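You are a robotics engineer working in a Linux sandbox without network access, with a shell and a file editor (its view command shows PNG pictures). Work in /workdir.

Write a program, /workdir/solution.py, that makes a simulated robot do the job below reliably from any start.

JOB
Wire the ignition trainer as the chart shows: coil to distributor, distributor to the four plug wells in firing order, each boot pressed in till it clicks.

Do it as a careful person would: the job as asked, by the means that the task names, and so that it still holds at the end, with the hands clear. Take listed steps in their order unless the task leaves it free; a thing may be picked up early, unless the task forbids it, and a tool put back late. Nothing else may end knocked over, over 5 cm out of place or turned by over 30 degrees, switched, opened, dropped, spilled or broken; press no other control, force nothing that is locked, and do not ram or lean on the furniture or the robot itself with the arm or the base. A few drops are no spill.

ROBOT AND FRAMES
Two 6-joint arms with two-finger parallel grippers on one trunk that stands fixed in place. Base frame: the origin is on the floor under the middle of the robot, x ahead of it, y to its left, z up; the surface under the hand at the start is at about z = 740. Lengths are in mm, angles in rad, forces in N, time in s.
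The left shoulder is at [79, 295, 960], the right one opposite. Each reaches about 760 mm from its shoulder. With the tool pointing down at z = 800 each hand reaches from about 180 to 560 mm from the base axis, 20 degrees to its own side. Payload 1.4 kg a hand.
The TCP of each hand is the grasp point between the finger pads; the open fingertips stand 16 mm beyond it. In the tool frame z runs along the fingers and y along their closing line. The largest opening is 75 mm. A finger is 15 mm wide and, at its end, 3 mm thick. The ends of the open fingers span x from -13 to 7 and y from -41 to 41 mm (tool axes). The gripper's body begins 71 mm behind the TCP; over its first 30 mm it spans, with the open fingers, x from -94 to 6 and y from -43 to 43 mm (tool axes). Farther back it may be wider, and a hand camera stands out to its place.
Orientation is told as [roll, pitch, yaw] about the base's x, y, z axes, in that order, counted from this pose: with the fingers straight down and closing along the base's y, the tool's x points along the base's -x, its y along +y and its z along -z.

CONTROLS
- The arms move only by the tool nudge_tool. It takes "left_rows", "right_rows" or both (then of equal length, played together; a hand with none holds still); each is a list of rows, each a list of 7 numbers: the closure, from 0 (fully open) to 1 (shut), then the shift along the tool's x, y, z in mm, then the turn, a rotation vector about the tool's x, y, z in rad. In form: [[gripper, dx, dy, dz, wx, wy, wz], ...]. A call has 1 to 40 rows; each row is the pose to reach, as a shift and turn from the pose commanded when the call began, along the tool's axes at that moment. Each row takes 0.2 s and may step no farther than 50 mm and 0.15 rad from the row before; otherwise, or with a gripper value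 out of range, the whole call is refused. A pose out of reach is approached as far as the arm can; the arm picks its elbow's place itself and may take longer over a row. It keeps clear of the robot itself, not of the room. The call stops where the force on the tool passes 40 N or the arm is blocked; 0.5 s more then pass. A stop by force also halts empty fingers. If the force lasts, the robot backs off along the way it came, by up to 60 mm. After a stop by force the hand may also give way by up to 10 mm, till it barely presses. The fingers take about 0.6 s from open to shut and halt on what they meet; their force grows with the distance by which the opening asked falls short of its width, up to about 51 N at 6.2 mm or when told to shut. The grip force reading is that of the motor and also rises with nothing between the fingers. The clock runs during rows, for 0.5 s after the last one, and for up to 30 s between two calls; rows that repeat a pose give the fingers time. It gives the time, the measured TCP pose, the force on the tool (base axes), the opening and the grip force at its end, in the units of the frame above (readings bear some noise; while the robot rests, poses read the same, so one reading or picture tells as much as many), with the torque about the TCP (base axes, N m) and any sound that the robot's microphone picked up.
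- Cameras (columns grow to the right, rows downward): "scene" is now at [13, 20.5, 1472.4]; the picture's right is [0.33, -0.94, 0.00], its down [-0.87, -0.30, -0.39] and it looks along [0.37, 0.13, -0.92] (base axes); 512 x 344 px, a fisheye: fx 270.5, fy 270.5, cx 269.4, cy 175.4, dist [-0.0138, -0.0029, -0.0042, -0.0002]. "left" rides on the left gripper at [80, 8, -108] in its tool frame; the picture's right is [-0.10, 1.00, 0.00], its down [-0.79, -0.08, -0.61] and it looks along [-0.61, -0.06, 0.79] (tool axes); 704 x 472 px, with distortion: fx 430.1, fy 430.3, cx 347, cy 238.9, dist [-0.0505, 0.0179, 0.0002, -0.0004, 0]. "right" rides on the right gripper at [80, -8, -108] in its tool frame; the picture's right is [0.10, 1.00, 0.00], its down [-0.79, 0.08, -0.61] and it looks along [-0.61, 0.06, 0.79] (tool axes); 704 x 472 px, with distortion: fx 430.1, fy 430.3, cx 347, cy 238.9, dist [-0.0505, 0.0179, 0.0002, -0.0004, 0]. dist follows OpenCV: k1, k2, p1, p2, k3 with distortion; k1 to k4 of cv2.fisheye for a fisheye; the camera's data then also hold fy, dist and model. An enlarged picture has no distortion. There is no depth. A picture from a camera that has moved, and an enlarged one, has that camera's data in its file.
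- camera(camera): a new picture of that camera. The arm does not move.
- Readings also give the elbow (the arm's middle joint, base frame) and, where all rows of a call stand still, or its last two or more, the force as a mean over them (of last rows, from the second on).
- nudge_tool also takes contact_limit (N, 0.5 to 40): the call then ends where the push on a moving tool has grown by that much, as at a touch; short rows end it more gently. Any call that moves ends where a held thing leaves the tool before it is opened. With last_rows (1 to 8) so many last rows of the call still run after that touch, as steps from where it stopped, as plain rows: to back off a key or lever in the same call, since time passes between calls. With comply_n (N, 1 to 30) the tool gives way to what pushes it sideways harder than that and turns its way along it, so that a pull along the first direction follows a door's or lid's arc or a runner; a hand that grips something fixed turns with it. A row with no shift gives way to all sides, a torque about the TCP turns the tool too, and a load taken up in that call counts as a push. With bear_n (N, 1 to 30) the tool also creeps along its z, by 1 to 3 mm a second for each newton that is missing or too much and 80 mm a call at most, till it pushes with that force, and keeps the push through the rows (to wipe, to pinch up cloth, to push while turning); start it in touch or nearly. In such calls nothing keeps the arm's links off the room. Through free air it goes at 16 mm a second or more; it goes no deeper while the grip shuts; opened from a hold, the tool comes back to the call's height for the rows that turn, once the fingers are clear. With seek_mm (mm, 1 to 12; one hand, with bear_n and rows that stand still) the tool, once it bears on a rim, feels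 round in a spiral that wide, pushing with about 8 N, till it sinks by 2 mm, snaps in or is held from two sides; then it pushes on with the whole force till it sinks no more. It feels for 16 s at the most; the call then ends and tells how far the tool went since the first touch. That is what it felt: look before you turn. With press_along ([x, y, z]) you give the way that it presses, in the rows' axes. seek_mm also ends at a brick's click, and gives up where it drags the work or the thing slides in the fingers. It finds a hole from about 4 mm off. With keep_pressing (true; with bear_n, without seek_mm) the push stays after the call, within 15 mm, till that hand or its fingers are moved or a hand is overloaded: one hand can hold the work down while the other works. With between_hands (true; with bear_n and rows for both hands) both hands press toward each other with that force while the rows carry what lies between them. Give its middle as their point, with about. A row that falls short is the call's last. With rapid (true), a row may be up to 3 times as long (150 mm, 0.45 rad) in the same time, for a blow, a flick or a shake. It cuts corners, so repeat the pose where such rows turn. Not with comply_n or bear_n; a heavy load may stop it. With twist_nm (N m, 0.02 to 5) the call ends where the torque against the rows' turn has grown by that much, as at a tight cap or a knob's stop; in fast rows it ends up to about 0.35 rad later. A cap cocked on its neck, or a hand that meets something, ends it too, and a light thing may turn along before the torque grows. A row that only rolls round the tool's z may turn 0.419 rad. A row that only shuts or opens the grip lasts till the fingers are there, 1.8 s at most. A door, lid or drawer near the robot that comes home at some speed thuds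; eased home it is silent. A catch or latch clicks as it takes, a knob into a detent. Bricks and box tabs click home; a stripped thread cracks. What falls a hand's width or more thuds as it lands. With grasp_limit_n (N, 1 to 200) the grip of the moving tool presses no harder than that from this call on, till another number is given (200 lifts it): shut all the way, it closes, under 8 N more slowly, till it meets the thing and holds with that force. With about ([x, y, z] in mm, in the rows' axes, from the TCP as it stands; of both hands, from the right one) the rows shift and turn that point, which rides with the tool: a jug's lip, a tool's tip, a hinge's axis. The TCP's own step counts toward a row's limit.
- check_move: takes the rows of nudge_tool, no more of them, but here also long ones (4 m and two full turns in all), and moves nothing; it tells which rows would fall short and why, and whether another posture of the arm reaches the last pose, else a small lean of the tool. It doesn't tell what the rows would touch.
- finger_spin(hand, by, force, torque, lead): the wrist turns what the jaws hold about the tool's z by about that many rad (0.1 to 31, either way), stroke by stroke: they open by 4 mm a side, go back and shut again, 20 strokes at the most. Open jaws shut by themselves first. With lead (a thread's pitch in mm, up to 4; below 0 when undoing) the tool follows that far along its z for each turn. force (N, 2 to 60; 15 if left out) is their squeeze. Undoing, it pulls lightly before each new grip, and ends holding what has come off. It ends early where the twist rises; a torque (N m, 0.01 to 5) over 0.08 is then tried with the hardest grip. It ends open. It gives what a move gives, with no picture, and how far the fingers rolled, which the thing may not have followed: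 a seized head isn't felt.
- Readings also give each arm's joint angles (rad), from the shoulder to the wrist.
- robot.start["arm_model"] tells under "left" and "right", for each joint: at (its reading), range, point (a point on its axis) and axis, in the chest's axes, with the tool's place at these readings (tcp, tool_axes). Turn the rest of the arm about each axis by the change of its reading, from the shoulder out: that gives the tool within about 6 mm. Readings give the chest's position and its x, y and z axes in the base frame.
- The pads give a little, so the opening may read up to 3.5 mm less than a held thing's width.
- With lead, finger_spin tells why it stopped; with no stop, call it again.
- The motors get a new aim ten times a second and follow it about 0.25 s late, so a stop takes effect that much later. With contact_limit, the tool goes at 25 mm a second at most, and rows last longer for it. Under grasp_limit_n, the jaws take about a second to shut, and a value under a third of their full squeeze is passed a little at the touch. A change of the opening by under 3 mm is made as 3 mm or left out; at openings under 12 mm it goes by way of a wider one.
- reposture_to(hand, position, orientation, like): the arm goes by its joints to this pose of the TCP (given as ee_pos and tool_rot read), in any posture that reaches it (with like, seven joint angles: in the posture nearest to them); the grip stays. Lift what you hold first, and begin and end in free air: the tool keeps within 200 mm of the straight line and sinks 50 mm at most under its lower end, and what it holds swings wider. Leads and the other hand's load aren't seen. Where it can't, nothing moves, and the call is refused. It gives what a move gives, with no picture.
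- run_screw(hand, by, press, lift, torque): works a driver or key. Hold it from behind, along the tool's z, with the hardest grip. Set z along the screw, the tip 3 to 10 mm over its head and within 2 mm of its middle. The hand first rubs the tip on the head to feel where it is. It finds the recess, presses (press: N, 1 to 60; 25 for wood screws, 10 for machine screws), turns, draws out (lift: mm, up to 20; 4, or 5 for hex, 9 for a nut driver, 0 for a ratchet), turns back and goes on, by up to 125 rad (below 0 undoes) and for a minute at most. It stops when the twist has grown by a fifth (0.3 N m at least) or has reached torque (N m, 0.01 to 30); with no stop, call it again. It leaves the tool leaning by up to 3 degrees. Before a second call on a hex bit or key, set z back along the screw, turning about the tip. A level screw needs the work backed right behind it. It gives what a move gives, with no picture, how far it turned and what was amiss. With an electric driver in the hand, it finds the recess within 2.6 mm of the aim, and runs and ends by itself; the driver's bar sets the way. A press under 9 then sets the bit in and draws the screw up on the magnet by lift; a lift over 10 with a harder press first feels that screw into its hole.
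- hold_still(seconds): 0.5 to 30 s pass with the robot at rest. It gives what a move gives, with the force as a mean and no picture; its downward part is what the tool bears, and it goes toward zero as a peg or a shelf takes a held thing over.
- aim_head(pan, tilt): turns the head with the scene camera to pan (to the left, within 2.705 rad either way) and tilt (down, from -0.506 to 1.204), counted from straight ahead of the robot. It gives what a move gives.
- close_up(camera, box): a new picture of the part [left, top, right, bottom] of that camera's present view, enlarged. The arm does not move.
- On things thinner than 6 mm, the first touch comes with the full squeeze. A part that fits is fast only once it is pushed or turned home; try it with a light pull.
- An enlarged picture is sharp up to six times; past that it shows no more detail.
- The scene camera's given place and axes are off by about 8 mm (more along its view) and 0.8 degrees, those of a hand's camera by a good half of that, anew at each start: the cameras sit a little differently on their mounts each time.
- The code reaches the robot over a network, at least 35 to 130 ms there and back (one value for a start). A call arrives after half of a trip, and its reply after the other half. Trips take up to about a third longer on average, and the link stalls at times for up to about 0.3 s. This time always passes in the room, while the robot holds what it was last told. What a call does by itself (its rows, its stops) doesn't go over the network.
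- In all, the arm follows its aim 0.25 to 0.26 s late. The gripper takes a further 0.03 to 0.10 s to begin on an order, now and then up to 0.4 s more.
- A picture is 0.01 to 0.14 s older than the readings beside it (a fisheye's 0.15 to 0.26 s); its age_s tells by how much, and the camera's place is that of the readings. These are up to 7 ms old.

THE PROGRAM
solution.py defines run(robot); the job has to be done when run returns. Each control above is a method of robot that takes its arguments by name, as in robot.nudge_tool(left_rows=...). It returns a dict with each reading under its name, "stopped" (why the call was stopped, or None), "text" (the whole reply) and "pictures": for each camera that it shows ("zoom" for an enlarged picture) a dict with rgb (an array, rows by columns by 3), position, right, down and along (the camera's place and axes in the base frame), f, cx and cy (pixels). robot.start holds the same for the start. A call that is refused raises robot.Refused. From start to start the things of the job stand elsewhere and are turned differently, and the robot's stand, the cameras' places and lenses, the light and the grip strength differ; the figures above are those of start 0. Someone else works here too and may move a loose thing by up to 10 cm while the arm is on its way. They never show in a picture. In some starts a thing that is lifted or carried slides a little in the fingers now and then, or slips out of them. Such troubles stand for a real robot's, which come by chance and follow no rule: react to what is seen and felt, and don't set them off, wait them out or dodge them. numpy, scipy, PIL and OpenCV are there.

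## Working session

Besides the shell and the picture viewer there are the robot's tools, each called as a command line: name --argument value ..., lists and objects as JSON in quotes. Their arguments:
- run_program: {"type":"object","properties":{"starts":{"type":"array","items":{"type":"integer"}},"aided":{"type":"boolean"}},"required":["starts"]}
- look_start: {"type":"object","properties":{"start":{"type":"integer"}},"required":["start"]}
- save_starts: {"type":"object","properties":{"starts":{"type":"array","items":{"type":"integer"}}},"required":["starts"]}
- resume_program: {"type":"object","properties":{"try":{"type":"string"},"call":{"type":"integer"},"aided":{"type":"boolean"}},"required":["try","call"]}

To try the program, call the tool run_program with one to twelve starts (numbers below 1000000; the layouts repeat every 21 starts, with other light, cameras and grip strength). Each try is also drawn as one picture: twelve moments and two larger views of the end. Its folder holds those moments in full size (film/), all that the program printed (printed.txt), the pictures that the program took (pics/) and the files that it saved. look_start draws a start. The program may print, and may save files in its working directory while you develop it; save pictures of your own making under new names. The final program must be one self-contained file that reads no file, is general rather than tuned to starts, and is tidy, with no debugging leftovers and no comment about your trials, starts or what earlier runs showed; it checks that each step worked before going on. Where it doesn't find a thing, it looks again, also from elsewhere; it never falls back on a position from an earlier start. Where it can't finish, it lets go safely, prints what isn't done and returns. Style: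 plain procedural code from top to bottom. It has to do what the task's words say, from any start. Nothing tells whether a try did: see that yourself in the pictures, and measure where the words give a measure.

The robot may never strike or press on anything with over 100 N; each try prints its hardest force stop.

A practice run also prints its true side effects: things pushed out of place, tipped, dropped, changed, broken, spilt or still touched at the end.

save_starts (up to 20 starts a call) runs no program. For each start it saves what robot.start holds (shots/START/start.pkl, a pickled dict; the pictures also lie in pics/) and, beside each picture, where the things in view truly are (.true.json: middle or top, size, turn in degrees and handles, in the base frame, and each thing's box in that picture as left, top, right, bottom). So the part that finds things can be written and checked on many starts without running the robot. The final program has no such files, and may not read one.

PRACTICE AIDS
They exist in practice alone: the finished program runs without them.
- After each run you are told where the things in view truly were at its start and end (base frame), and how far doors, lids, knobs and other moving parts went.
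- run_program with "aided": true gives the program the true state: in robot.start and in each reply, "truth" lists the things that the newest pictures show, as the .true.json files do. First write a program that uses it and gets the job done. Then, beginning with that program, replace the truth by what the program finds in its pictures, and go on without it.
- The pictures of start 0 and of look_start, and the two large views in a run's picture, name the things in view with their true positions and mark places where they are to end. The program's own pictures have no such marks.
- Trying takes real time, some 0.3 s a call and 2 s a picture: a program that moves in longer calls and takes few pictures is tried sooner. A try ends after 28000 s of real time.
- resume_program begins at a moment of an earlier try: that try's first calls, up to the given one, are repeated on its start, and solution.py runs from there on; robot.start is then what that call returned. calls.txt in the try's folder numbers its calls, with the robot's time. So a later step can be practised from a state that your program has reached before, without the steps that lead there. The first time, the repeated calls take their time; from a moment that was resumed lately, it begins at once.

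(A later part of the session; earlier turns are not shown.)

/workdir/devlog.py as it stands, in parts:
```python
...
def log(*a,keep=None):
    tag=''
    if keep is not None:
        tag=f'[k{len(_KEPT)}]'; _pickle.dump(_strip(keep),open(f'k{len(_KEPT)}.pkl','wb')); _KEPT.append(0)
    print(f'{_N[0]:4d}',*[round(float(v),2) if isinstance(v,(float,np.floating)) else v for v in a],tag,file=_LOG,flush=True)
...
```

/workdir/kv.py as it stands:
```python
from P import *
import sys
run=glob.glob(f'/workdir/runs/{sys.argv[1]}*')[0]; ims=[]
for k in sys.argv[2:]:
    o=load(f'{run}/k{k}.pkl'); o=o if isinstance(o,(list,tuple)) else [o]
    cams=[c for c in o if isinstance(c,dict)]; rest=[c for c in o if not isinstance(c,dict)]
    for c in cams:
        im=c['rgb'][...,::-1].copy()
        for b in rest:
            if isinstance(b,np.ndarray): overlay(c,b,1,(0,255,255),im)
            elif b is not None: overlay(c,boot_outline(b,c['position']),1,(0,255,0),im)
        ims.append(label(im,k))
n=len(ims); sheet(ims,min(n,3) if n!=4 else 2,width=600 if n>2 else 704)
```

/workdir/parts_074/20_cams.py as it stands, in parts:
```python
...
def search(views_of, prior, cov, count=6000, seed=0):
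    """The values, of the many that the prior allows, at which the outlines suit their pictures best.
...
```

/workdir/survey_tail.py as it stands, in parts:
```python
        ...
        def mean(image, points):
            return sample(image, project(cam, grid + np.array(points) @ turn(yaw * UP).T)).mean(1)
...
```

```bash
cd /workdir && grep "well 1\|held right\|grip right\|pulled" runs/078_start2014/log.txt | sed -n 1,200p | awk '$1>165 && $1<240' | cut -c1-150; python kv.py 078_start2018 101 102 103; cp v/m.png v/a.png; python kv.py 078_start2021 12 13 13;  python -c "
import cv2,numpy as np
cv2.imwrite('/workdir/v/m.png',np.vstack([cv2.imread('/workdir/v/a.png'),cv2.imread('/workdir/v/m.png')]))"; sed -n '/ 345 /,/ 358 /p' runs/078_start2018/log.txt | cut -c1-140 | head -30
```

```text
 174 held right 0.63 [33.3   0.79 28.53] 63.6 0.02 0.34 10.5 [k48]
 174 grip right 12.0 -1.81 
 181 held right 0.83 [33.6   0.37 27.24] 61.63 0.0 0.01 16.8 [k50]
 181   well 1 above [-2.83 -0.89 17.43] tilt [ 1.9 -1. ] wind [ 0  5 -4 -7 -1  2] droop [ 1  5 -3 -9  1  3] 352 
 184 held right 0.85 [33.54  0.39 27.32] 61.57 0.0 0.0 16.8 [k52]
 184   well 1 hover [5.04 0.18 9.17] tilt [0.2 0.1] wind [ 1  4 -4 -5 -1  2] droop [ 1  4 -3 -7  1  3] 355 
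 189 held right 0.9 [33.53  0.43 27.32] 61.61 0.0 0.0 16.8 
 189   well 1 low [ 4.28 -0.22  6.71] tilt [ 0.  -0.1] wind [ 0  6 -3 -7  2  3] droop [ 1  5 -4 -6  0  3] 362 
 191   well 1 down [5.04 0.03 0.16] tilt [-0.3  0.1] wind [ 1 13 -4  6  4  2] droop [ 1  5 -4 -6  0  3] 365 
 193   well 1 down [ 7.48  0.43 -0.76] tilt [-0.3  0. ] wind [-2 -1 -3 12  3  2] droop [ 1  5 -4 -6  0  3] 366 
 194   well 1 F20 [ 9.28  1.93 -1.98] tilt [ 2.2 -0.2] wind [-2 36 -3  1 12  1] droop [ 1  5 -4 -6  0  3] 372 
 195   well 1 F26 [10.88  0.9  -2.1 ] tilt [ 2.5 -0.3] wind [ 0 31  0  9 13  3] droop [ 1  5 -4 -6  0  3] 379 
 196 pulled 4 [ 2.18  3.63 13.56] 
 199 held right 0.85 [33.51  0.44 27.39] 61.82 0.0 0.0 16.8 [k57]
 199   well 1 hover [-0.4   0.37  7.04] tilt [-0.5  0.1] wind [ 2  3 -6 -6  2  5] droop [ 1  4 -4 -6  1  4] 383 
 203 held right 0.86 [33.51  0.44 27.36] 61.83 0.0 0.0 16.8 
 203   well 1 low [ 4.47 -1.07  7.34] tilt [ 0.3 -0.1] wind [ 0  5 -7 -1  3  2] droop [ 1  5 -5 -3  1  3] 388 
 205   well 1 down [ 4.45 -0.81  0.02] tilt [-0.5  0. ] wind [-1 16 -6  1  1  2] droop [ 1  5 -5 -3  1  3] 390 
 207   well 1 down [ 5.83 -0.5  -0.75] tilt [-0.5  0.1] wind [ 3  2 -5  8  4  2] droop [ 1  5 -5 -3  1  3] 392 
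 208   well 1 F20 [ 9.31  0.79 -2.88] tilt [ 2.3 -0.2] wind [ 1 33 -5  9 13  3] droop [ 1  5 -5 -3  1  3] 398 
 211   well 1 F26 [14.9   4.19 -0.6 ] tilt [ 4.1 -0.1] wind [ 1  2  0  1 -2  3] droop [ 1  5 -5 -3  1  3] 404 
 212 pulled 4 [ 4.41  5.63 14.98] 
 215 held right 0.85 [33.48  0.44 27.43] 61.89 0.0 0.0 16.8 [k62]
 215   well 1 hover [-0.01 -1.02  7.86] tilt [-0.3  0.1] wind [ 0  1 -4 -4 -1  2] droop [ 1  3 -5 -3  0  3] 408 
 222 held right 0.85 [33.47  0.42 27.43] 61.82 0.0 0.0 16.8 
 222   well 1 low [4.28 1.17 4.72] tilt [-0.4 -0. ] wind [ 0  3  1 -9  5  2] droop [ 1  3 -3 -6  5  2] 418 
 226 held right 0.85 [33.53  0.43 27.27] 61.6 0.0 0.0 16.8 
 226   well 1 low [ 2.16 -0.52  2.71] tilt [-0.7 -0.2] wind [ 0 -5 -1  1  4  2] droop [ 1 -2 -3  1  5  2] 423 
 228   well 1 down [ 2.18 -0.04 -4.19] tilt [-1.4 -0. ] wind [-1  4 -2  2  2  1] droop [ 1 -2 -3  1  5  2] 425 
 229   well 1 F20 [  2.63  -0.25 -16.16] tilt [ 0.1 -0.6] wind [-3  6  2 -9 -2 10] droop [ 1 -2 -3  1  5  2] 431 
 230   well 1 F26 [  2.41  -0.03 -20.41] tilt [-0.6 -0.4] wind [ -3  -1   4 -17   0  11] droop [ 1 -2 -3  1  5  2] 437 
```

View /workdir/v/m.png

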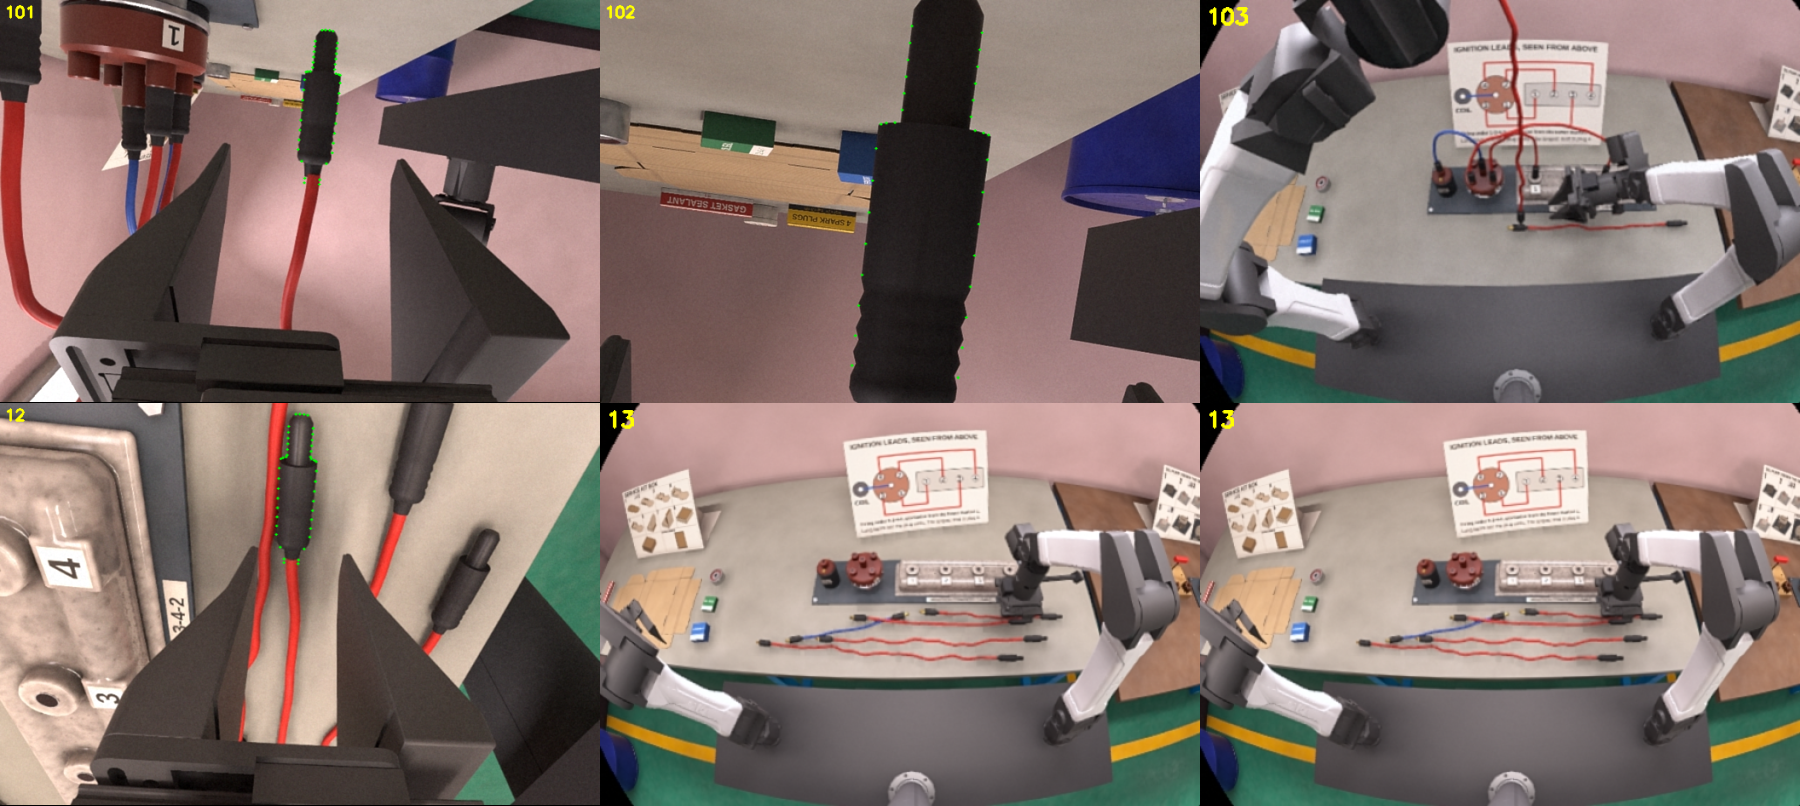

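```bash
cd /workdir && cat > b4.py <<'EOT'
import glob,re,numpy as np
rows=[]
for f in sorted(glob.glob('runs/0[67]*/log.txt')):
    L=open(f).read().split('\n')
    for i,l in enumerate(L):
        if ' closely ' not in l: continue
        fit=float(l.split()[2]); v=np.array(re.search(r'\[(.*?)\]',l).group(1).split(),float)
        seg=L[i+1:i+8]
        at=[s for s in seg if 'at grip' in s]; op=[s for s in seg if ' opening ' in s]; g=[s for s in seg if re.match(r' *\d+ grip ',s)]; held=[s for s in seg if re.match(r' *\d+ held ',s)]
        if not at or not op: continue
        az=float(re.search(r'\[(.*?)\]',at[0]).group(1).split()[2]); o=float(op[0].split()[2])
        if 2<o<7: continue
        hand=g[0].split()[2] if g else '?'
        step=[s for s in L[:i] if 'STEP' in s][-1]
        d=float(g[0].split()[3]) if g and o>7 else np.nan
        s={'right':1,'left':-1,'?':1}[hand]
        kind='long' if hand!='left' and 'coil' not in step and "'left', 'right'" not in step and not ('lead 2' in step) else 'short' if 'lead 2' not in step else 'pass'
        rows.append((f.split('/')[1],kind,hand,fit,s*v[1],az,o,d))
for kind in ('long','short','pass'):
    a=np.array([r[3:] for r in rows if r[1]==kind]); ok=np.isfinite(a[:,4])
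    err=a[ok,4]+a[ok,2]*0.9-9   # true beyond estimate
    print(kind,len(a),'misses',(~ok).sum(),'err after refit',err.mean().round(1),err.std().round(1),'without',(err+a[ok,1]).mean().round(1),(err+a[ok,1]).std().round(1),'shift',a[:,1].mean().round(1),a[:,1].std().round(1),'corr',np.corrcoef(err,a[ok,1])[0,1].round(2))
    print(np.sort(err).round(0)); print([r for r in rows if r[1]==kind and not np.isfinite(r[7])])
EOT
python b4.py; grep -n "closely" parts/*.py
```

```text
long 60 misses 1 err after refit -0.6 3.3 without -1.1 5.0 shift -0.7 6.3 corr -0.62
[-10.  -7.  -6.  -5.  -5.  -5.  -5.  -5.  -4.  -4.  -4.  -3.  -3.  -3.
  -3.  -2.  -2.  -2.  -2.  -1.  -1.  -1.  -1.  -1.  -1.  -1.  -1.  -1.
  -0.  -0.  -0.  -0.   0.   0.   0.   0.   1.   1.   1.   1.   1.   1.
   1.   1.   1.   2.   2.   2.   2.   2.   2.   2.   2.   3.   4.   4.
   5.   7.   8.]
[('078_start2018', 'long', '?', 0.88, np.float64(-9.07), -3.35, 0.0, nan)]
short 72 misses 1 err after refit -0.4 2.1 without -2.5 2.9 shift -2.0 2.0 corr -0.02
[-7. -4. -4. -4. -3. -3. -3. -3. -3. -3. -2. -2. -2. -2. -2. -2. -2. -2.
 -1. -1. -1. -1. -1. -1. -1. -1. -1. -1. -1. -1. -1. -1. -1. -1. -1. -1.
 -1. -1. -1. -1. -0. -0. -0. -0. -0. -0. -0. -0.  0.  0.  0.  1.  1.  1.
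  1.  1.  1.  1.  1.  1.  1.  2.  2.  3.  3.  3.  3.  3.  4.  4.  7.]
[('074_start5086', 'short', '?', 0.8, np.float64(-0.87), -2.86, 0.0, nan)]
pass 30 misses 0 err after refit -0.6 2.1 without -3.9 3.7 shift -3.3 2.4 corr 0.36
[-5. -5. -4. -3. -3. -3. -2. -2. -2. -2. -2. -1. -1. -1. -0. -0.  0.  0.
  0.  0.  0.  1.  1.  1.  1.  1.  2.  3.  3.  4.]
[]
parts/35_boots.py:109:    log("closely", fit, values, keep=(cam, moved_boot(boot, values)))
parts/40_motion.py:168:    """Bring the tool closely to a pose nearby."""
```

run_program --starts '[2026,2027,2028,2029,2030,2031,2032,2033,2034,2035,2036,2037]'

```text
start 2026: the program ran to its end; ended at 875 s after 543 calls; force stops 1, the hardest at 40 N; side effects: none; picture: runs/079_start2026/film.png
truly, at the start (base frame, mm): blue coil lead middle [400.0, 235.0, 745.0]; short boot middle [402.0, 382.0, 749.0], turned 0.0 degrees; short boot middle [397.0, 87.0, 749.0], turned 179.0 degrees; shortest red lead middle [390.0, -176.0, 745.0]; short boot middle [384.0, -9.0, 749.0], turned 4.0 degrees; long boot middle [398.0, -354.0, 749.0], turned -178.0 degrees; short red lead middle [354.0, 22.0, 745.0]; short boot middle [350.0, 234.0, 749.0], turned 7.0 degrees; long boot middle [357.0, -201.0, 749.0], turned 154.0 degrees; long red lead middle [304.0, 16.0, 744.0]; short boot middle [296.0, 288.0, 749.0], turned 3.0 degrees; long boot middle [312.0, -267.0, 749.0], turned -179.0 degrees; longest red lead middle [253.0, 62.0, 744.0]; short boot middle [260.0, 384.0, 749.0], turned 99.0 degrees; long boot middle [246.0, -271.0, 749.0], turned -1.0 degrees
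truly, at the end (base frame, mm): blue coil lead middle [506.0, 225.0, 934.0]; short boot middle [496.0, 277.0, 851.0], turned -35.0 degrees; short boot middle [496.0, 173.0, 857.0], turned -154.0 degrees; shortest red lead middle [500.0, 105.0, 921.0]; short boot middle [470.0, 149.0, 843.0], turned -1.0 degrees; long boot middle [495.0, 47.0, 812.0], turned -130.0 degrees; short red lead middle [499.0, 51.0, 938.0]; short boot middle [520.0, 148.0, 843.0], turned 10.0 degrees; long boot middle [495.0, -41.0, 812.0], turned -143.0 degrees; long red lead middle [487.0, 30.0, 953.0]; short boot middle [470.0, 198.0, 843.0], turned -20.0 degrees; long boot middle [495.0, -129.0, 812.0], turned 115.0 degrees; longest red lead middle [483.0, -5.0, 959.0]; long boot middle [495.0, -217.0, 812.0], turned 102.0 degrees; thermostat carton middle [325.0, 685.0, 754.0], turned -84.0 degrees; oil seal carton middle [425.0, 682.0, 749.0], turned -95.0 degrees
All five leads are plugged in.

start 2027: the program ran to its end; ended at 910 s after 538 calls; force stops 0; side effects: none; picture: runs/079_start2027/film.png
truly, at the start (base frame, mm): blue coil lead middle [374.0, 151.0, 745.0]; short boot middle [376.0, 299.0, 749.0], turned 0.0 degrees; short boot middle [372.0, 4.0, 749.0], turned 179.0 degrees; shortest red lead middle [362.0, -229.0, 745.0]; short boot middle [369.0, -62.0, 749.0], turned -1.0 degrees; long boot middle [356.0, -407.0, 749.0], turned 178.0 degrees; short red lead middle [340.0, -79.0, 745.0]; short boot middle [334.0, 133.0, 749.0], turned 9.0 degrees; long boot middle [345.0, -302.0, 749.0], turned 7.0 degrees; long red lead middle [311.0, 26.0, 744.0]; short boot middle [323.0, 298.0, 749.0], turned -1.0 degrees; long boot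 middle [299.0, -257.0, 749.0], turned 177.0 degrees; longest red lead middle [244.0, -29.0, 744.0]; short boot middle [244.0, 293.0, 749.0], turned 100.0 degrees; long boot middle [245.0, -362.0, 749.0], turned 0.0 degrees
truly, at the end (base frame, mm): blue coil lead middle [506.0, 126.0, 934.0]; short boot middle [496.0, 177.0, 851.0], turned -34.0 degrees; short boot middle [495.0, 73.0, 857.0], turned -163.0 degrees; shortest red lead middle [501.0, 4.0, 920.0]; short boot middle [470.0, 49.0, 843.0], turned -1.0 degrees; long boot middle [495.0, -53.0, 812.0], turned -129.0 degrees; short red lead middle [498.0, -47.0, 938.0]; short boot middle [520.0, 48.0, 843.0], turned 20.0 degrees; long boot middle [495.0, -141.0, 812.0], turned -161.0 degrees; long red lead middle [486.0, -70.0, 953.0]; short boot middle [470.0, 98.0, 843.0], turned -30.0 degrees; long boot middle [495.0, -229.0, 812.0], turned 118.0 degrees; longest red lead middle [484.0, -105.0, 959.0]; long boot middle [495.0, -317.0, 812.0], turned 93.0 degrees; thermostat carton middle [325.0, 585.0, 754.0], turned -84.0 degrees; brown kit box left front ear middle [295.0, 749.0, 741.0], turned to -0.0 degrees (shut 90.0, open 0.0)
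truly, parts that move: brown kit box left front ear turns from 90 (shut) to 0 (open) degrees: -0 at the start, -0 to -0 on the way, -0 at the end
All five leads are plugged in.

start 2028: the program ran to its end; ended at 1030 s after 608 calls; force stops 0; side effects: none; picture: runs/079_start2028/film.png
truly, at the start (base frame, mm): blue coil lead middle [437.0, 251.0, 745.0]; short boot middle [439.0, 399.0, 749.0], turned 0.0 degrees; short boot middle [435.0, 104.0, 749.0], turned 179.0 degrees; shortest red lead middle [416.0, -133.0, 745.0]; short boot middle [458.0, 29.0, 749.0], turned -15.0 degrees; long boot middle [389.0, -309.0, 749.0], turned 174.0 degrees; short red lead middle [413.0, 29.0, 748.0]; short boot middle [376.0, 239.0, 749.0], turned 6.0 degrees; long boot middle [452.0, -191.0, 749.0], turned -170.0 degrees; long red lead middle [362.0, 36.0, 744.0]; short boot middle [365.0, 308.0, 749.0], turned 1.0 degrees; long boot middle [358.0, -247.0, 749.0], turned 179.0 degrees; longest red lead middle [312.0, 59.0, 744.0]; short boot middle [319.0, 381.0, 749.0], turned 99.0 degrees; long boot middle [305.0, -274.0, 749.0], turned -1.0 degrees
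truly, at the end (base frame, mm): blue coil lead middle [554.0, 227.0, 935.0]; short boot middle [546.0, 173.0, 857.0], turned 32.0 degrees; short boot middle [545.0, 277.0, 851.0], turned 129.0 degrees; shortest red lead middle [548.0, 104.0, 922.0]; short boot middle [520.0, 149.0, 843.0], turned -7.0 degrees; long boot middle [545.0, 47.0, 812.0], turned -129.0 degrees; short red lead middle [549.0, 50.0, 938.0]; short boot middle [570.0, 148.0, 843.0], turned 16.0 degrees; long boot middle [545.0, -41.0, 812.0], turned -148.0 degrees; long red lead middle [541.0, 29.0, 953.0]; short boot middle [520.0, 198.0, 843.0], turned -21.0 degrees; long boot middle [545.0, -129.0, 812.0], turned 120.0 degrees; longest red lead middle [530.0, -3.0, 956.0]; long boot middle [545.0, -217.0, 812.0], turned 86.0 degrees; thermostat carton middle [375.0, 685.0, 754.0], turned -84.0 degrees; oil seal carton middle [475.0, 682.0, 749.0], turned -95.0 degrees
truly, parts that move: brown kit box left front ear turns from 90 (shut) to 0 (open) degrees: -0 at the start, -0 to -0 on the way, -0 at the end
Setback: the right hand has missed a boot.
All five leads are plugged in.

start 2029: the program ran to its end; ended at 871 s after 539 calls; force stops 0; side effects: none; picture: runs/079_start2029/film.png
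truly, at the start (base frame, mm): blue coil lead middle [401.0, 202.0, 745.0]; short boot middle [412.0, 349.0, 749.0], turned -4.0 degrees; short boot middle [389.0, 55.0, 749.0], turned 175.0 degrees; shortest red lead middle [368.0, -246.0, 745.0]; short boot middle [380.0, -79.0, 749.0], turned -2.0 degrees; long boot middle [354.0, -423.0, 749.0], turned -6.0 degrees; short red lead middle [348.0, -79.0, 745.0]; short boot middle [353.0, 133.0, 749.0], turned 171.0 degrees; long boot middle [324.0, -301.0, 749.0], turned -8.0 degrees; long red lead middle [316.0, -11.0, 744.0]; short boot middle [336.0, 261.0, 749.0], turned -2.0 degrees; long boot middle [295.0, -293.0, 749.0], turned 175.0 degrees; longest red lead middle [266.0, -46.0, 744.0]; short boot middle [250.0, 276.0, 749.0], turned 83.0 degrees; long boot middle [283.0, -379.0, 749.0], turned 3.0 degrees; wiring chart middle [701.0, -130.0, 873.0], turned -94.0 degrees
truly, at the end (base frame, mm): blue coil lead middle [504.0, 128.0, 934.0]; short boot middle [495.0, 178.0, 851.0], turned -40.0 degrees; short boot middle [496.0, 73.0, 857.0], turned -156.0 degrees; shortest red lead middle [499.0, 4.0, 921.0]; short boot middle [470.0, 49.0, 843.0], turned -2.0 degrees; long boot middle [495.0, -53.0, 812.0], turned -129.0 degrees; short red lead middle [499.0, -49.0, 939.0]; short boot middle [520.0, 48.0, 843.0], turned 4.0 degrees; long boot middle [495.0, -141.0, 812.0], turned -135.0 degrees; long red lead middle [488.0, -69.0, 953.0]; short boot middle [470.0, 98.0, 843.0], turned -34.0 degrees; long boot middle [495.0, -229.0, 812.0], turned 125.0 degrees; longest red lead middle [482.0, -103.0, 958.0]; long boot middle [495.0, -317.0, 812.0], turned 107.0 degrees; thermostat carton middle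 [325.0, 585.0, 754.0], turned -84.0 degrees; brown kit box left front ear middle [295.0, 749.0, 741.0], turned to -0.0 degrees (shut 90.0, open 0.0)
truly, parts that move: brown kit box left front ear turns from 90 (shut) to 0 (open) degrees: -0 at the start, -0 to -0 on the way, -0 at the end
All five leads are plugged in.

start 2030: the program ran to its end; ended at 999 s after 569 calls; force stops 0; side effects: none; picture: runs/079_start2030/film.png
truly, at the start (base frame, mm): blue coil lead middle [442.0, 176.0, 745.0]; short boot middle [462.0, 322.0, 749.0], turned -7.0 degrees; short boot middle [422.0, 30.0, 749.0], turned 172.0 degrees; shortest red lead middle [405.0, -302.0, 747.0]; short boot middle [416.0, -135.0, 749.0], turned -5.0 degrees; long boot middle [385.0, -480.0, 749.0], turned 176.0 degrees; short red lead middle [360.0, -109.0, 750.0]; short boot middle [388.0, 99.0, 749.0], turned -2.0 degrees; long boot middle [274.0, -311.0, 749.0], turned 152.0 degrees; long red lead middle [365.0, 35.0, 744.0]; short boot middle [372.0, 308.0, 749.0], turned 0.0 degrees; long boot middle [358.0, -248.0, 749.0], turned 178.0 degrees; longest red lead middle [321.0, -118.0, 744.0]; short boot middle [300.0, 203.0, 749.0], turned 173.0 degrees; long boot middle [343.0, -451.0, 749.0], turned 4.0 degrees
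truly, at the end (base frame, mm): blue coil lead middle [555.0, 127.0, 934.0]; short boot middle [546.0, 73.0, 857.0], turned 25.0 degrees; short boot middle [545.0, 178.0, 851.0], turned 152.0 degrees; shortest red lead middle [549.0, 4.0, 920.0]; short boot middle [520.0, 49.0, 843.0], turned 69.0 degrees; long boot middle [545.0, -53.0, 812.0], turned 157.0 degrees; short red lead middle [551.0, -50.0, 939.0]; short boot middle [570.0, 48.0, 843.0], turned 20.0 degrees; long boot middle [545.0, -141.0, 812.0], turned -151.0 degrees; long red lead middle [539.0, -70.0, 953.0]; short boot middle [520.0, 98.0, 843.0], turned -31.0 degrees; long boot middle [545.0, -229.0, 812.0], turned 126.0 degrees; longest red lead middle [532.0, -103.0, 958.0]; long boot middle [545.0, -316.0, 812.0], turned 81.0 degrees; thermostat carton middle [375.0, 585.0, 754.0], turned -84.0 degrees; brown kit box left front ear middle [345.0, 749.0, 741.0], turned to -0.0 degrees (shut 90.0, open 0.0)
truly, parts that move: brown kit box left side turns from 90 (shut) to 0 (open) degrees: 0 at the start, 0 to 0 on the way, 0 at the end; brown kit box left front ear turns from 90 (shut) to 0 (open) degrees: -0 at the start, -0 to -0 on the way, -0 at the end
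All five leads are plugged in.

start 2031: the program ran to its end; ended at 993 s after 581 calls; force stops 0; side effects: none; picture: runs/079_start2031/film.png
truly, at the start (base frame, mm): blue coil lead middle [382.0, 250.0, 745.0]; short boot middle [370.0, 397.0, 749.0], turned 6.0 degrees; short boot middle [394.0, 103.0, 749.0], turned -176.0 degrees; shortest red lead middle [373.0, -185.0, 745.0]; short boot middle [385.0, -18.0, 749.0], turned -1.0 degrees; long boot middle [362.0, -363.0, 749.0], turned 176.0 degrees; short red lead middle [352.0, 106.0, 745.0]; short boot middle [354.0, 319.0, 749.0], turned -3.0 degrees; long boot middle [364.0, -116.0, 749.0], turned -175.0 degrees; long red lead middle [329.0, 1.0, 744.0]; short boot middle [321.0, 274.0, 749.0], turned 2.0 degrees; long boot middle [340.0, -281.0, 749.0], turned -179.0 degrees; longest red lead middle [276.0, -29.0, 744.0]; short boot middle [268.0, 293.0, 749.0], turned 102.0 degrees; long boot middle [285.0, -362.0, 749.0], turned 1.0 degrees
truly, at the end (base frame, mm): blue coil lead middle [504.0, 228.0, 935.0]; short boot middle [495.0, 278.0, 851.0], turned -45.0 degrees; short boot middle [496.0, 173.0, 857.0], turned -154.0 degrees; shortest red lead middle [499.0, 103.0, 921.0]; short boot middle [470.0, 149.0, 843.0], turned 7.0 degrees; long boot middle [495.0, 47.0, 812.0], turned -140.0 degrees; short red lead middle [500.0, 49.0, 939.0]; short boot middle [520.0, 148.0, 843.0], turned 4.0 degrees; long boot middle [495.0, -41.0, 812.0], turned -141.0 degrees; long red lead middle [491.0, 29.0, 954.0]; short boot middle [470.0, 198.0, 843.0], turned -27.0 degrees; long boot middle [495.0, -129.0, 812.0], turned 131.0 degrees; longest red lead middle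 [480.0, -3.0, 956.0]; long boot middle [495.0, -217.0, 812.0], turned 88.0 degrees; thermostat carton middle [325.0, 685.0, 754.0], turned -84.0 degrees; oil seal carton middle [425.0, 682.0, 749.0], turned -95.0 degrees
All five leads are plugged in.

start 2032: the program ran to its end; ended at 892 s after 537 calls; force stops 0; side effects: none; picture: runs/079_start2032/film.png
truly, at the start (base frame, mm): blue coil lead middle [322.0, 243.0, 745.0]; short boot middle [312.0, 390.0, 749.0], turned 4.0 degrees; short boot middle [332.0, 96.0, 749.0], turned -176.0 degrees; shortest red lead middle [323.0, -194.0, 745.0]; short boot middle [330.0, -27.0, 749.0], turned -1.0 degrees; long boot middle [317.0, -372.0, 749.0], turned 178.0 degrees; short red lead middle [306.0, -3.0, 745.0]; short boot middle [308.0, 210.0, 749.0], turned 7.0 degrees; long boot middle [304.0, -226.0, 749.0], turned 4.0 degrees; long red lead middle [250.0, -95.0, 744.0]; short boot middle [246.0, 177.0, 749.0], turned 3.0 degrees; long boot middle [254.0, -378.0, 749.0], turned -180.0 degrees; longest red lead middle [204.0, -35.0, 744.0]; short boot middle [199.0, 288.0, 749.0], turned 101.0 degrees; long boot middle [208.0, -368.0, 749.0], turned 1.0 degrees
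truly, at the end (base frame, mm): blue coil lead middle [455.0, 180.0, 934.0]; short boot middle [445.0, 227.0, 851.0], turned -36.0 degrees; short boot middle [446.0, 123.0, 857.0], turned -152.0 degrees; shortest red lead middle [447.0, 54.0, 922.0]; short boot middle [420.0, 99.0, 843.0], turned -3.0 degrees; long boot middle [445.0, -3.0, 812.0], turned -128.0 degrees; short red lead middle [447.0, 0.0, 938.0]; short boot middle [470.0, 98.0, 843.0], turned 13.0 degrees; long boot middle [445.0, -91.0, 812.0], turned -144.0 degrees; long red lead middle [439.0, -19.0, 953.0]; short boot middle [420.0, 148.0, 843.0], turned -32.0 degrees; long boot middle [445.0, -179.0, 812.0], turned 128.0 degrees; longest red lead middle [437.0, -53.0, 962.0]; long boot middle [445.0, -267.0, 812.0], turned -168.0 degrees; thermostat carton middle [275.0, 635.0, 754.0], turned -84.0 degrees; oil seal carton middle [375.0, 632.0, 749.0], turned -95.0 degrees
truly, parts that move: brown kit box left front ear turns from 90 (shut) to 0 (open) degrees: -0 at the start, -0 to -0 on the way, -0 at the end
All five leads are plugged in.

start 2033: the program ran to its end; ended at 867 s after 534 calls; force stops 0; side effects: none; picture: runs/079_start2033/film.png
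truly, at the start (base frame, mm): blue coil lead middle [322.0, 277.0, 745.0]; short boot middle [308.0, 424.0, 749.0], turned 3.0 degrees; short boot middle [343.0, 131.0, 749.0], turned -169.0 degrees; shortest red lead middle [338.0, -180.0, 745.0]; short boot middle [323.0, -13.0, 749.0], turned 7.0 degrees; long boot middle [356.0, -357.0, 749.0], turned -174.0 degrees; short red lead middle [301.0, 5.0, 746.0]; short boot middle [284.0, 217.0, 753.0], turned -180.0 degrees; long boot middle [308.0, -218.0, 749.0], turned 0.0 degrees; long red lead middle [265.0, 94.0, 746.0]; short boot middle [268.0, 366.0, 749.0], turned 2.0 degrees; long boot middle [246.0, -188.0, 750.0], turned -142.0 degrees; longest red lead middle [244.0, -6.0, 744.0]; short boot middle [207.0, 314.0, 749.0], turned 5.0 degrees; long boot middle [288.0, -336.0, 749.0], turned 8.0 degrees
truly, at the end (base frame, mm): blue coil lead middle [455.0, 226.0, 934.0]; short boot middle [445.0, 173.0, 857.0], turned 51.0 degrees; short boot middle [445.0, 277.0, 851.0], turned 125.0 degrees; shortest red lead middle [450.0, 104.0, 921.0]; short boot middle [420.0, 149.0, 843.0], turned -7.0 degrees; long boot middle [446.0, 47.0, 812.0], turned -126.0 degrees; short red lead middle [449.0, 51.0, 938.0]; short boot middle [470.0, 148.0, 843.0], turned 13.0 degrees; long boot middle [445.0, -41.0, 812.0], turned -142.0 degrees; long red lead middle [438.0, 31.0, 953.0]; short boot middle [420.0, 198.0, 843.0], turned -33.0 degrees; long boot middle [445.0, -129.0, 812.0], turned 121.0 degrees; longest red lead middle [435.0, -3.0, 961.0]; short boot middle [470.0, 198.0, 843.0], turned 93.0 degrees; long boot middle [445.0, -217.0, 812.0], turned -164.0 degrees; thermostat carton middle [275.0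, 685.0, 754.0], turned -84.0 degrees
All five leads are plugged in.

start 2034: the program ran to its end; ended at 919 s after 560 calls; force stops 0; side effects: none; picture: runs/079_start2034/film.png
truly, at the start (base frame, mm): blue coil lead middle [447.0, 284.0, 745.0]; short boot middle [454.0, 432.0, 749.0], turned -2.0 degrees; short boot middle [440.0, 137.0, 749.0], turned 177.0 degrees; shortest red lead middle [408.0, -165.0, 745.0]; short boot middle [418.0, 2.0, 749.0], turned -1.0 degrees; long boot middle [395.0, -343.0, 749.0], turned 174.0 degrees; short red lead middle [387.0, -7.0, 745.0]; short boot middle [388.0, 206.0, 749.0], turned 172.0 degrees; long boot middle [377.0, -230.0, 749.0], turned -3.0 degrees; long red lead middle [351.0, 26.0, 744.0]; short boot middle [345.0, 299.0, 749.0], turned 4.0 degrees; long boot middle [357.0, -257.0, 749.0], turned -179.0 degrees; longest red lead middle [309.0, 58.0, 744.0]; short boot middle [314.0, 380.0, 749.0], turned 139.0 degrees; long boot middle [303.0, -275.0, 749.0], turned -1.0 degrees
truly, at the end (base frame, mm): blue coil lead middle [554.0, 226.0, 935.0]; short boot middle [546.0, 173.0, 857.0], turned 39.0 degrees; short boot middle [545.0, 278.0, 851.0], turned 128.0 degrees; shortest red lead middle [550.0, 105.0, 920.0]; short boot middle [520.0, 149.0, 843.0], turned -7.0 degrees; long boot middle [545.0, 47.0, 812.0], turned -126.0 degrees; short red lead middle [549.0, 51.0, 938.0]; short boot middle [570.0, 148.0, 843.0], turned 11.0 degrees; long boot middle [545.0, -41.0, 812.0], turned -143.0 degrees; long red lead middle [542.0, 29.0, 953.0]; short boot middle [520.0, 198.0, 843.0], turned -26.0 degrees; long boot middle [545.0, -129.0, 812.0], turned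 126.0 degrees; longest red lead middle [530.0, -3.0, 957.0]; long boot middle [545.0, -217.0, 812.0], turned 101.0 degrees; thermostat carton middle [375.0, 685.0, 754.0], turned -84.0 degrees; oil seal carton middle [475.0, 682.0, 749.0], turned -95.0 degrees
truly, parts that move: brown kit box left front ear turns from 90 (shut) to 0 (open) degrees: -0 at the start, -0 to -0 on the way, -0 at the end
Setback: the right hand has taken its boot badly.
All five leads are plugged in.

start 2035: the program ran to its end; ended at 1044 s after 610 calls; force stops 0; side effects: none; picture: runs/079_start2035/film.png
truly, at the start (base frame, mm): blue coil lead middle [406.0, 299.0, 745.0]; short boot middle [435.0, 444.0, 749.0], turned -11.0 degrees; short boot middle [376.0, 155.0, 749.0], turned 168.0 degrees; shortest red lead middle [369.0, -198.0, 746.0]; short boot middle [383.0, -31.0, 749.0], turned 174.0 degrees; long boot middle [366.0, -376.0, 749.0], turned -2.0 degrees; short red lead middle [363.0, 29.0, 751.0]; short boot middle [349.0, 239.0, 749.0], turned 179.0 degrees; long boot middle [423.0, -184.0, 755.0], turned 13.0 degrees; long red lead middle [306.0, 2.0, 744.0]; short boot middle [290.0, 273.0, 749.0], turned 13.0 degrees; long boot middle [263.0, -274.0, 749.0], turned -19.0 degrees; longest red lead middle [262.0, 88.0, 744.0]; short boot middle [274.0, 410.0, 749.0], turned 60.0 degrees; long boot middle [249.0, -245.0, 749.0], turned 177.0 degrees
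truly, at the end (base frame, mm): blue coil lead middle [505.0, 228.0, 934.0]; short boot middle [496.0, 173.0, 857.0], turned 32.0 degrees; short boot middle [495.0, 278.0, 851.0], turned 140.0 degrees; shortest red lead middle [492.0, 101.0, 923.0]; short boot middle [470.0, 149.0, 843.0], turned -8.0 degrees; long boot middle [495.0, 47.0, 812.0], turned -125.0 degrees; short red lead middle [492.0, 50.0, 937.0]; short boot middle [519.0, 148.0, 843.0], turned 21.0 degrees; long boot middle [495.0, -41.0, 812.0], turned -151.0 degrees; long red lead middle [486.0, 31.0, 953.0]; short boot middle [470.0, 198.0, 843.0], turned -18.0 degrees; long boot middle [495.0, -128.0, 812.0], turned 116.0 degrees; longest red lead middle [482.0, -3.0, 958.0]; long boot middle [495.0, -216.0, 812.0], turned 99.0 degrees; thermostat carton middle [325.0, 685.0, 754.0], turned -84.0 degrees; oil seal carton middle [425.0, 682.0, 749.0], turned -95.0 degrees
All five leads are plugged in.

start 2036: the program ran to its end; ended at 985 s after 575 calls; force stops 1, the hardest at 40 N; side effects: none; picture: runs/079_start2036/film.png
truly, at the start (base frame, mm): blue coil lead middle [363.0, 262.0, 745.0]; short boot middle [383.0, 408.0, 749.0], turned -7.0 degrees; short boot middle [343.0, 116.0, 749.0], turned 172.0 degrees; shortest red lead middle [338.0, -262.0, 745.0]; short boot middle [327.0, -95.0, 749.0], turned -3.0 degrees; long boot middle [386.0, -431.0, 749.0], turned -157.0 degrees; short red lead middle [297.0, -25.0, 745.0]; short boot middle [297.0, 188.0, 749.0], turned 179.0 degrees; long boot middle [298.0, -248.0, 749.0], turned -1.0 degrees; long red lead middle [272.0, -44.0, 746.0]; short boot middle [221.0, 222.0, 750.0], turned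 -54.0 degrees; long boot middle [286.0, -326.0, 749.0], turned -180.0 degrees; longest red lead middle [245.0, 34.0, 744.0]; short boot middle [301.0, 351.0, 749.0], turned 168.0 degrees; long boot middle [227.0, -296.0, 749.0], turned -177.0 degrees; wiring chart middle [682.0, -144.0, 873.0], turned -102.0 degrees
truly, at the end (base frame, mm): blue coil lead middle [458.0, 176.0, 933.0]; short boot middle [445.0, 227.0, 851.0], turned -24.0 degrees; short boot middle [446.0, 123.0, 857.0], turned -175.0 degrees; shortest red lead middle [451.0, 55.0, 920.0]; short boot middle [420.0, 99.0, 843.0], turned 11.0 degrees; long boot middle [445.0, -3.0, 812.0], turned -144.0 degrees; short red lead middle [448.0, 2.0, 938.0]; short boot middle [470.0, 98.0, 843.0], turned 4.0 degrees; long boot middle [445.0, -91.0, 812.0], turned -143.0 degrees; long red lead middle [438.0, -19.0, 953.0]; short boot middle [420.0, 148.0, 843.0], turned -29.0 degrees; long boot middle [445.0, -179.0, 812.0], turned 120.0 degrees; longest red lead middle [438.0, -54.0, 963.0]; long boot middle [445.0, -267.0, 812.0], turned -153.0 degrees; thermostat carton middle [275.0, 635.0, 754.0], turned -84.0 degrees; oil seal carton middle [375.0, 632.0, 749.0], turned -95.0 degrees
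truly, parts that move: brown kit box left front ear turns from 90 (shut) to 0 (open) degrees: -0 at the start, -0 to -0 on the way, -0 at the end
Setback: the left hand holds its boot badly.
All five leads are plugged in.

start 2037: the program ran to its end; ended at 934 s after 549 calls; force stops 0; side effects: none; picture: runs/079_start2037/film.png
truly, at the start (base frame, mm): blue coil lead middle [303.0, 210.0, 745.0]; short boot middle [275.0, 355.0, 749.0], turned 11.0 degrees; short boot middle [331.0, 65.0, 749.0], turned -170.0 degrees; shortest red lead middle [343.0, -200.0, 745.0]; short boot middle [338.0, -33.0, 749.0], turned 3.0 degrees; long boot middle [350.0, -378.0, 749.0], turned -178.0 degrees; short red lead middle [272.0, 0.0, 747.0]; short boot middle [202.0, 198.0, 749.0], turned 13.0 degrees; long boot middle [298.0, -220.0, 749.0], turned -180.0 degrees; long red lead middle [251.0, -10.0, 744.0]; short boot middle [246.0, 262.0, 749.0], turned 2.0 degrees; long boot middle [255.0, -293.0, 749.0], turned -179.0 degrees; longest red lead middle [216.0, 82.0, 744.0]; short boot middle [220.0, 404.0, 749.0], turned 144.0 degrees; long boot middle [212.0, -251.0, 749.0], turned -1.0 degrees; wiring chart middle [676.0, 24.0, 873.0], turned -102.0 degrees
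truly, at the end (base frame, mm): blue coil lead middle [456.0, 225.0, 934.0]; short boot middle [446.0, 277.0, 851.0], turned -26.0 degrees; short boot middle [446.0, 173.0, 857.0], turned -173.0 degrees; shortest red lead middle [450.0, 105.0, 921.0]; short boot middle [420.0, 149.0, 843.0], turned 7.0 degrees; long boot middle [445.0, 47.0, 812.0], turned -130.0 degrees; short red lead middle [449.0, 51.0, 939.0]; short boot middle [470.0, 148.0, 843.0], turned 12.0 degrees; long boot middle [445.0, -41.0, 812.0], turned -143.0 degrees; long red lead middle [435.0, 35.0, 954.0]; short boot middle [420.0, 197.0, 843.0], turned 60.0 degrees; long boot middle [445.0, -129.0, 812.0], turned -143.0 degrees; longest red lead middle [434.0, -5.0, 959.0]; short boot middle [470.0, 198.0, 843.0], turned -45.0 degrees; long boot middle [445.0, -217.0, 812.0], turned 81.0 degrees; thermostat carton middle [275.0, 685.0, 754.0], turned -84.0 degrees
truly, parts that move: brown kit box left front ear turns from 90 (shut) to 0 (open) degrees: -0 at the start, -0 to -0 on the way, -0 at the end
All five leads are plugged in.
```

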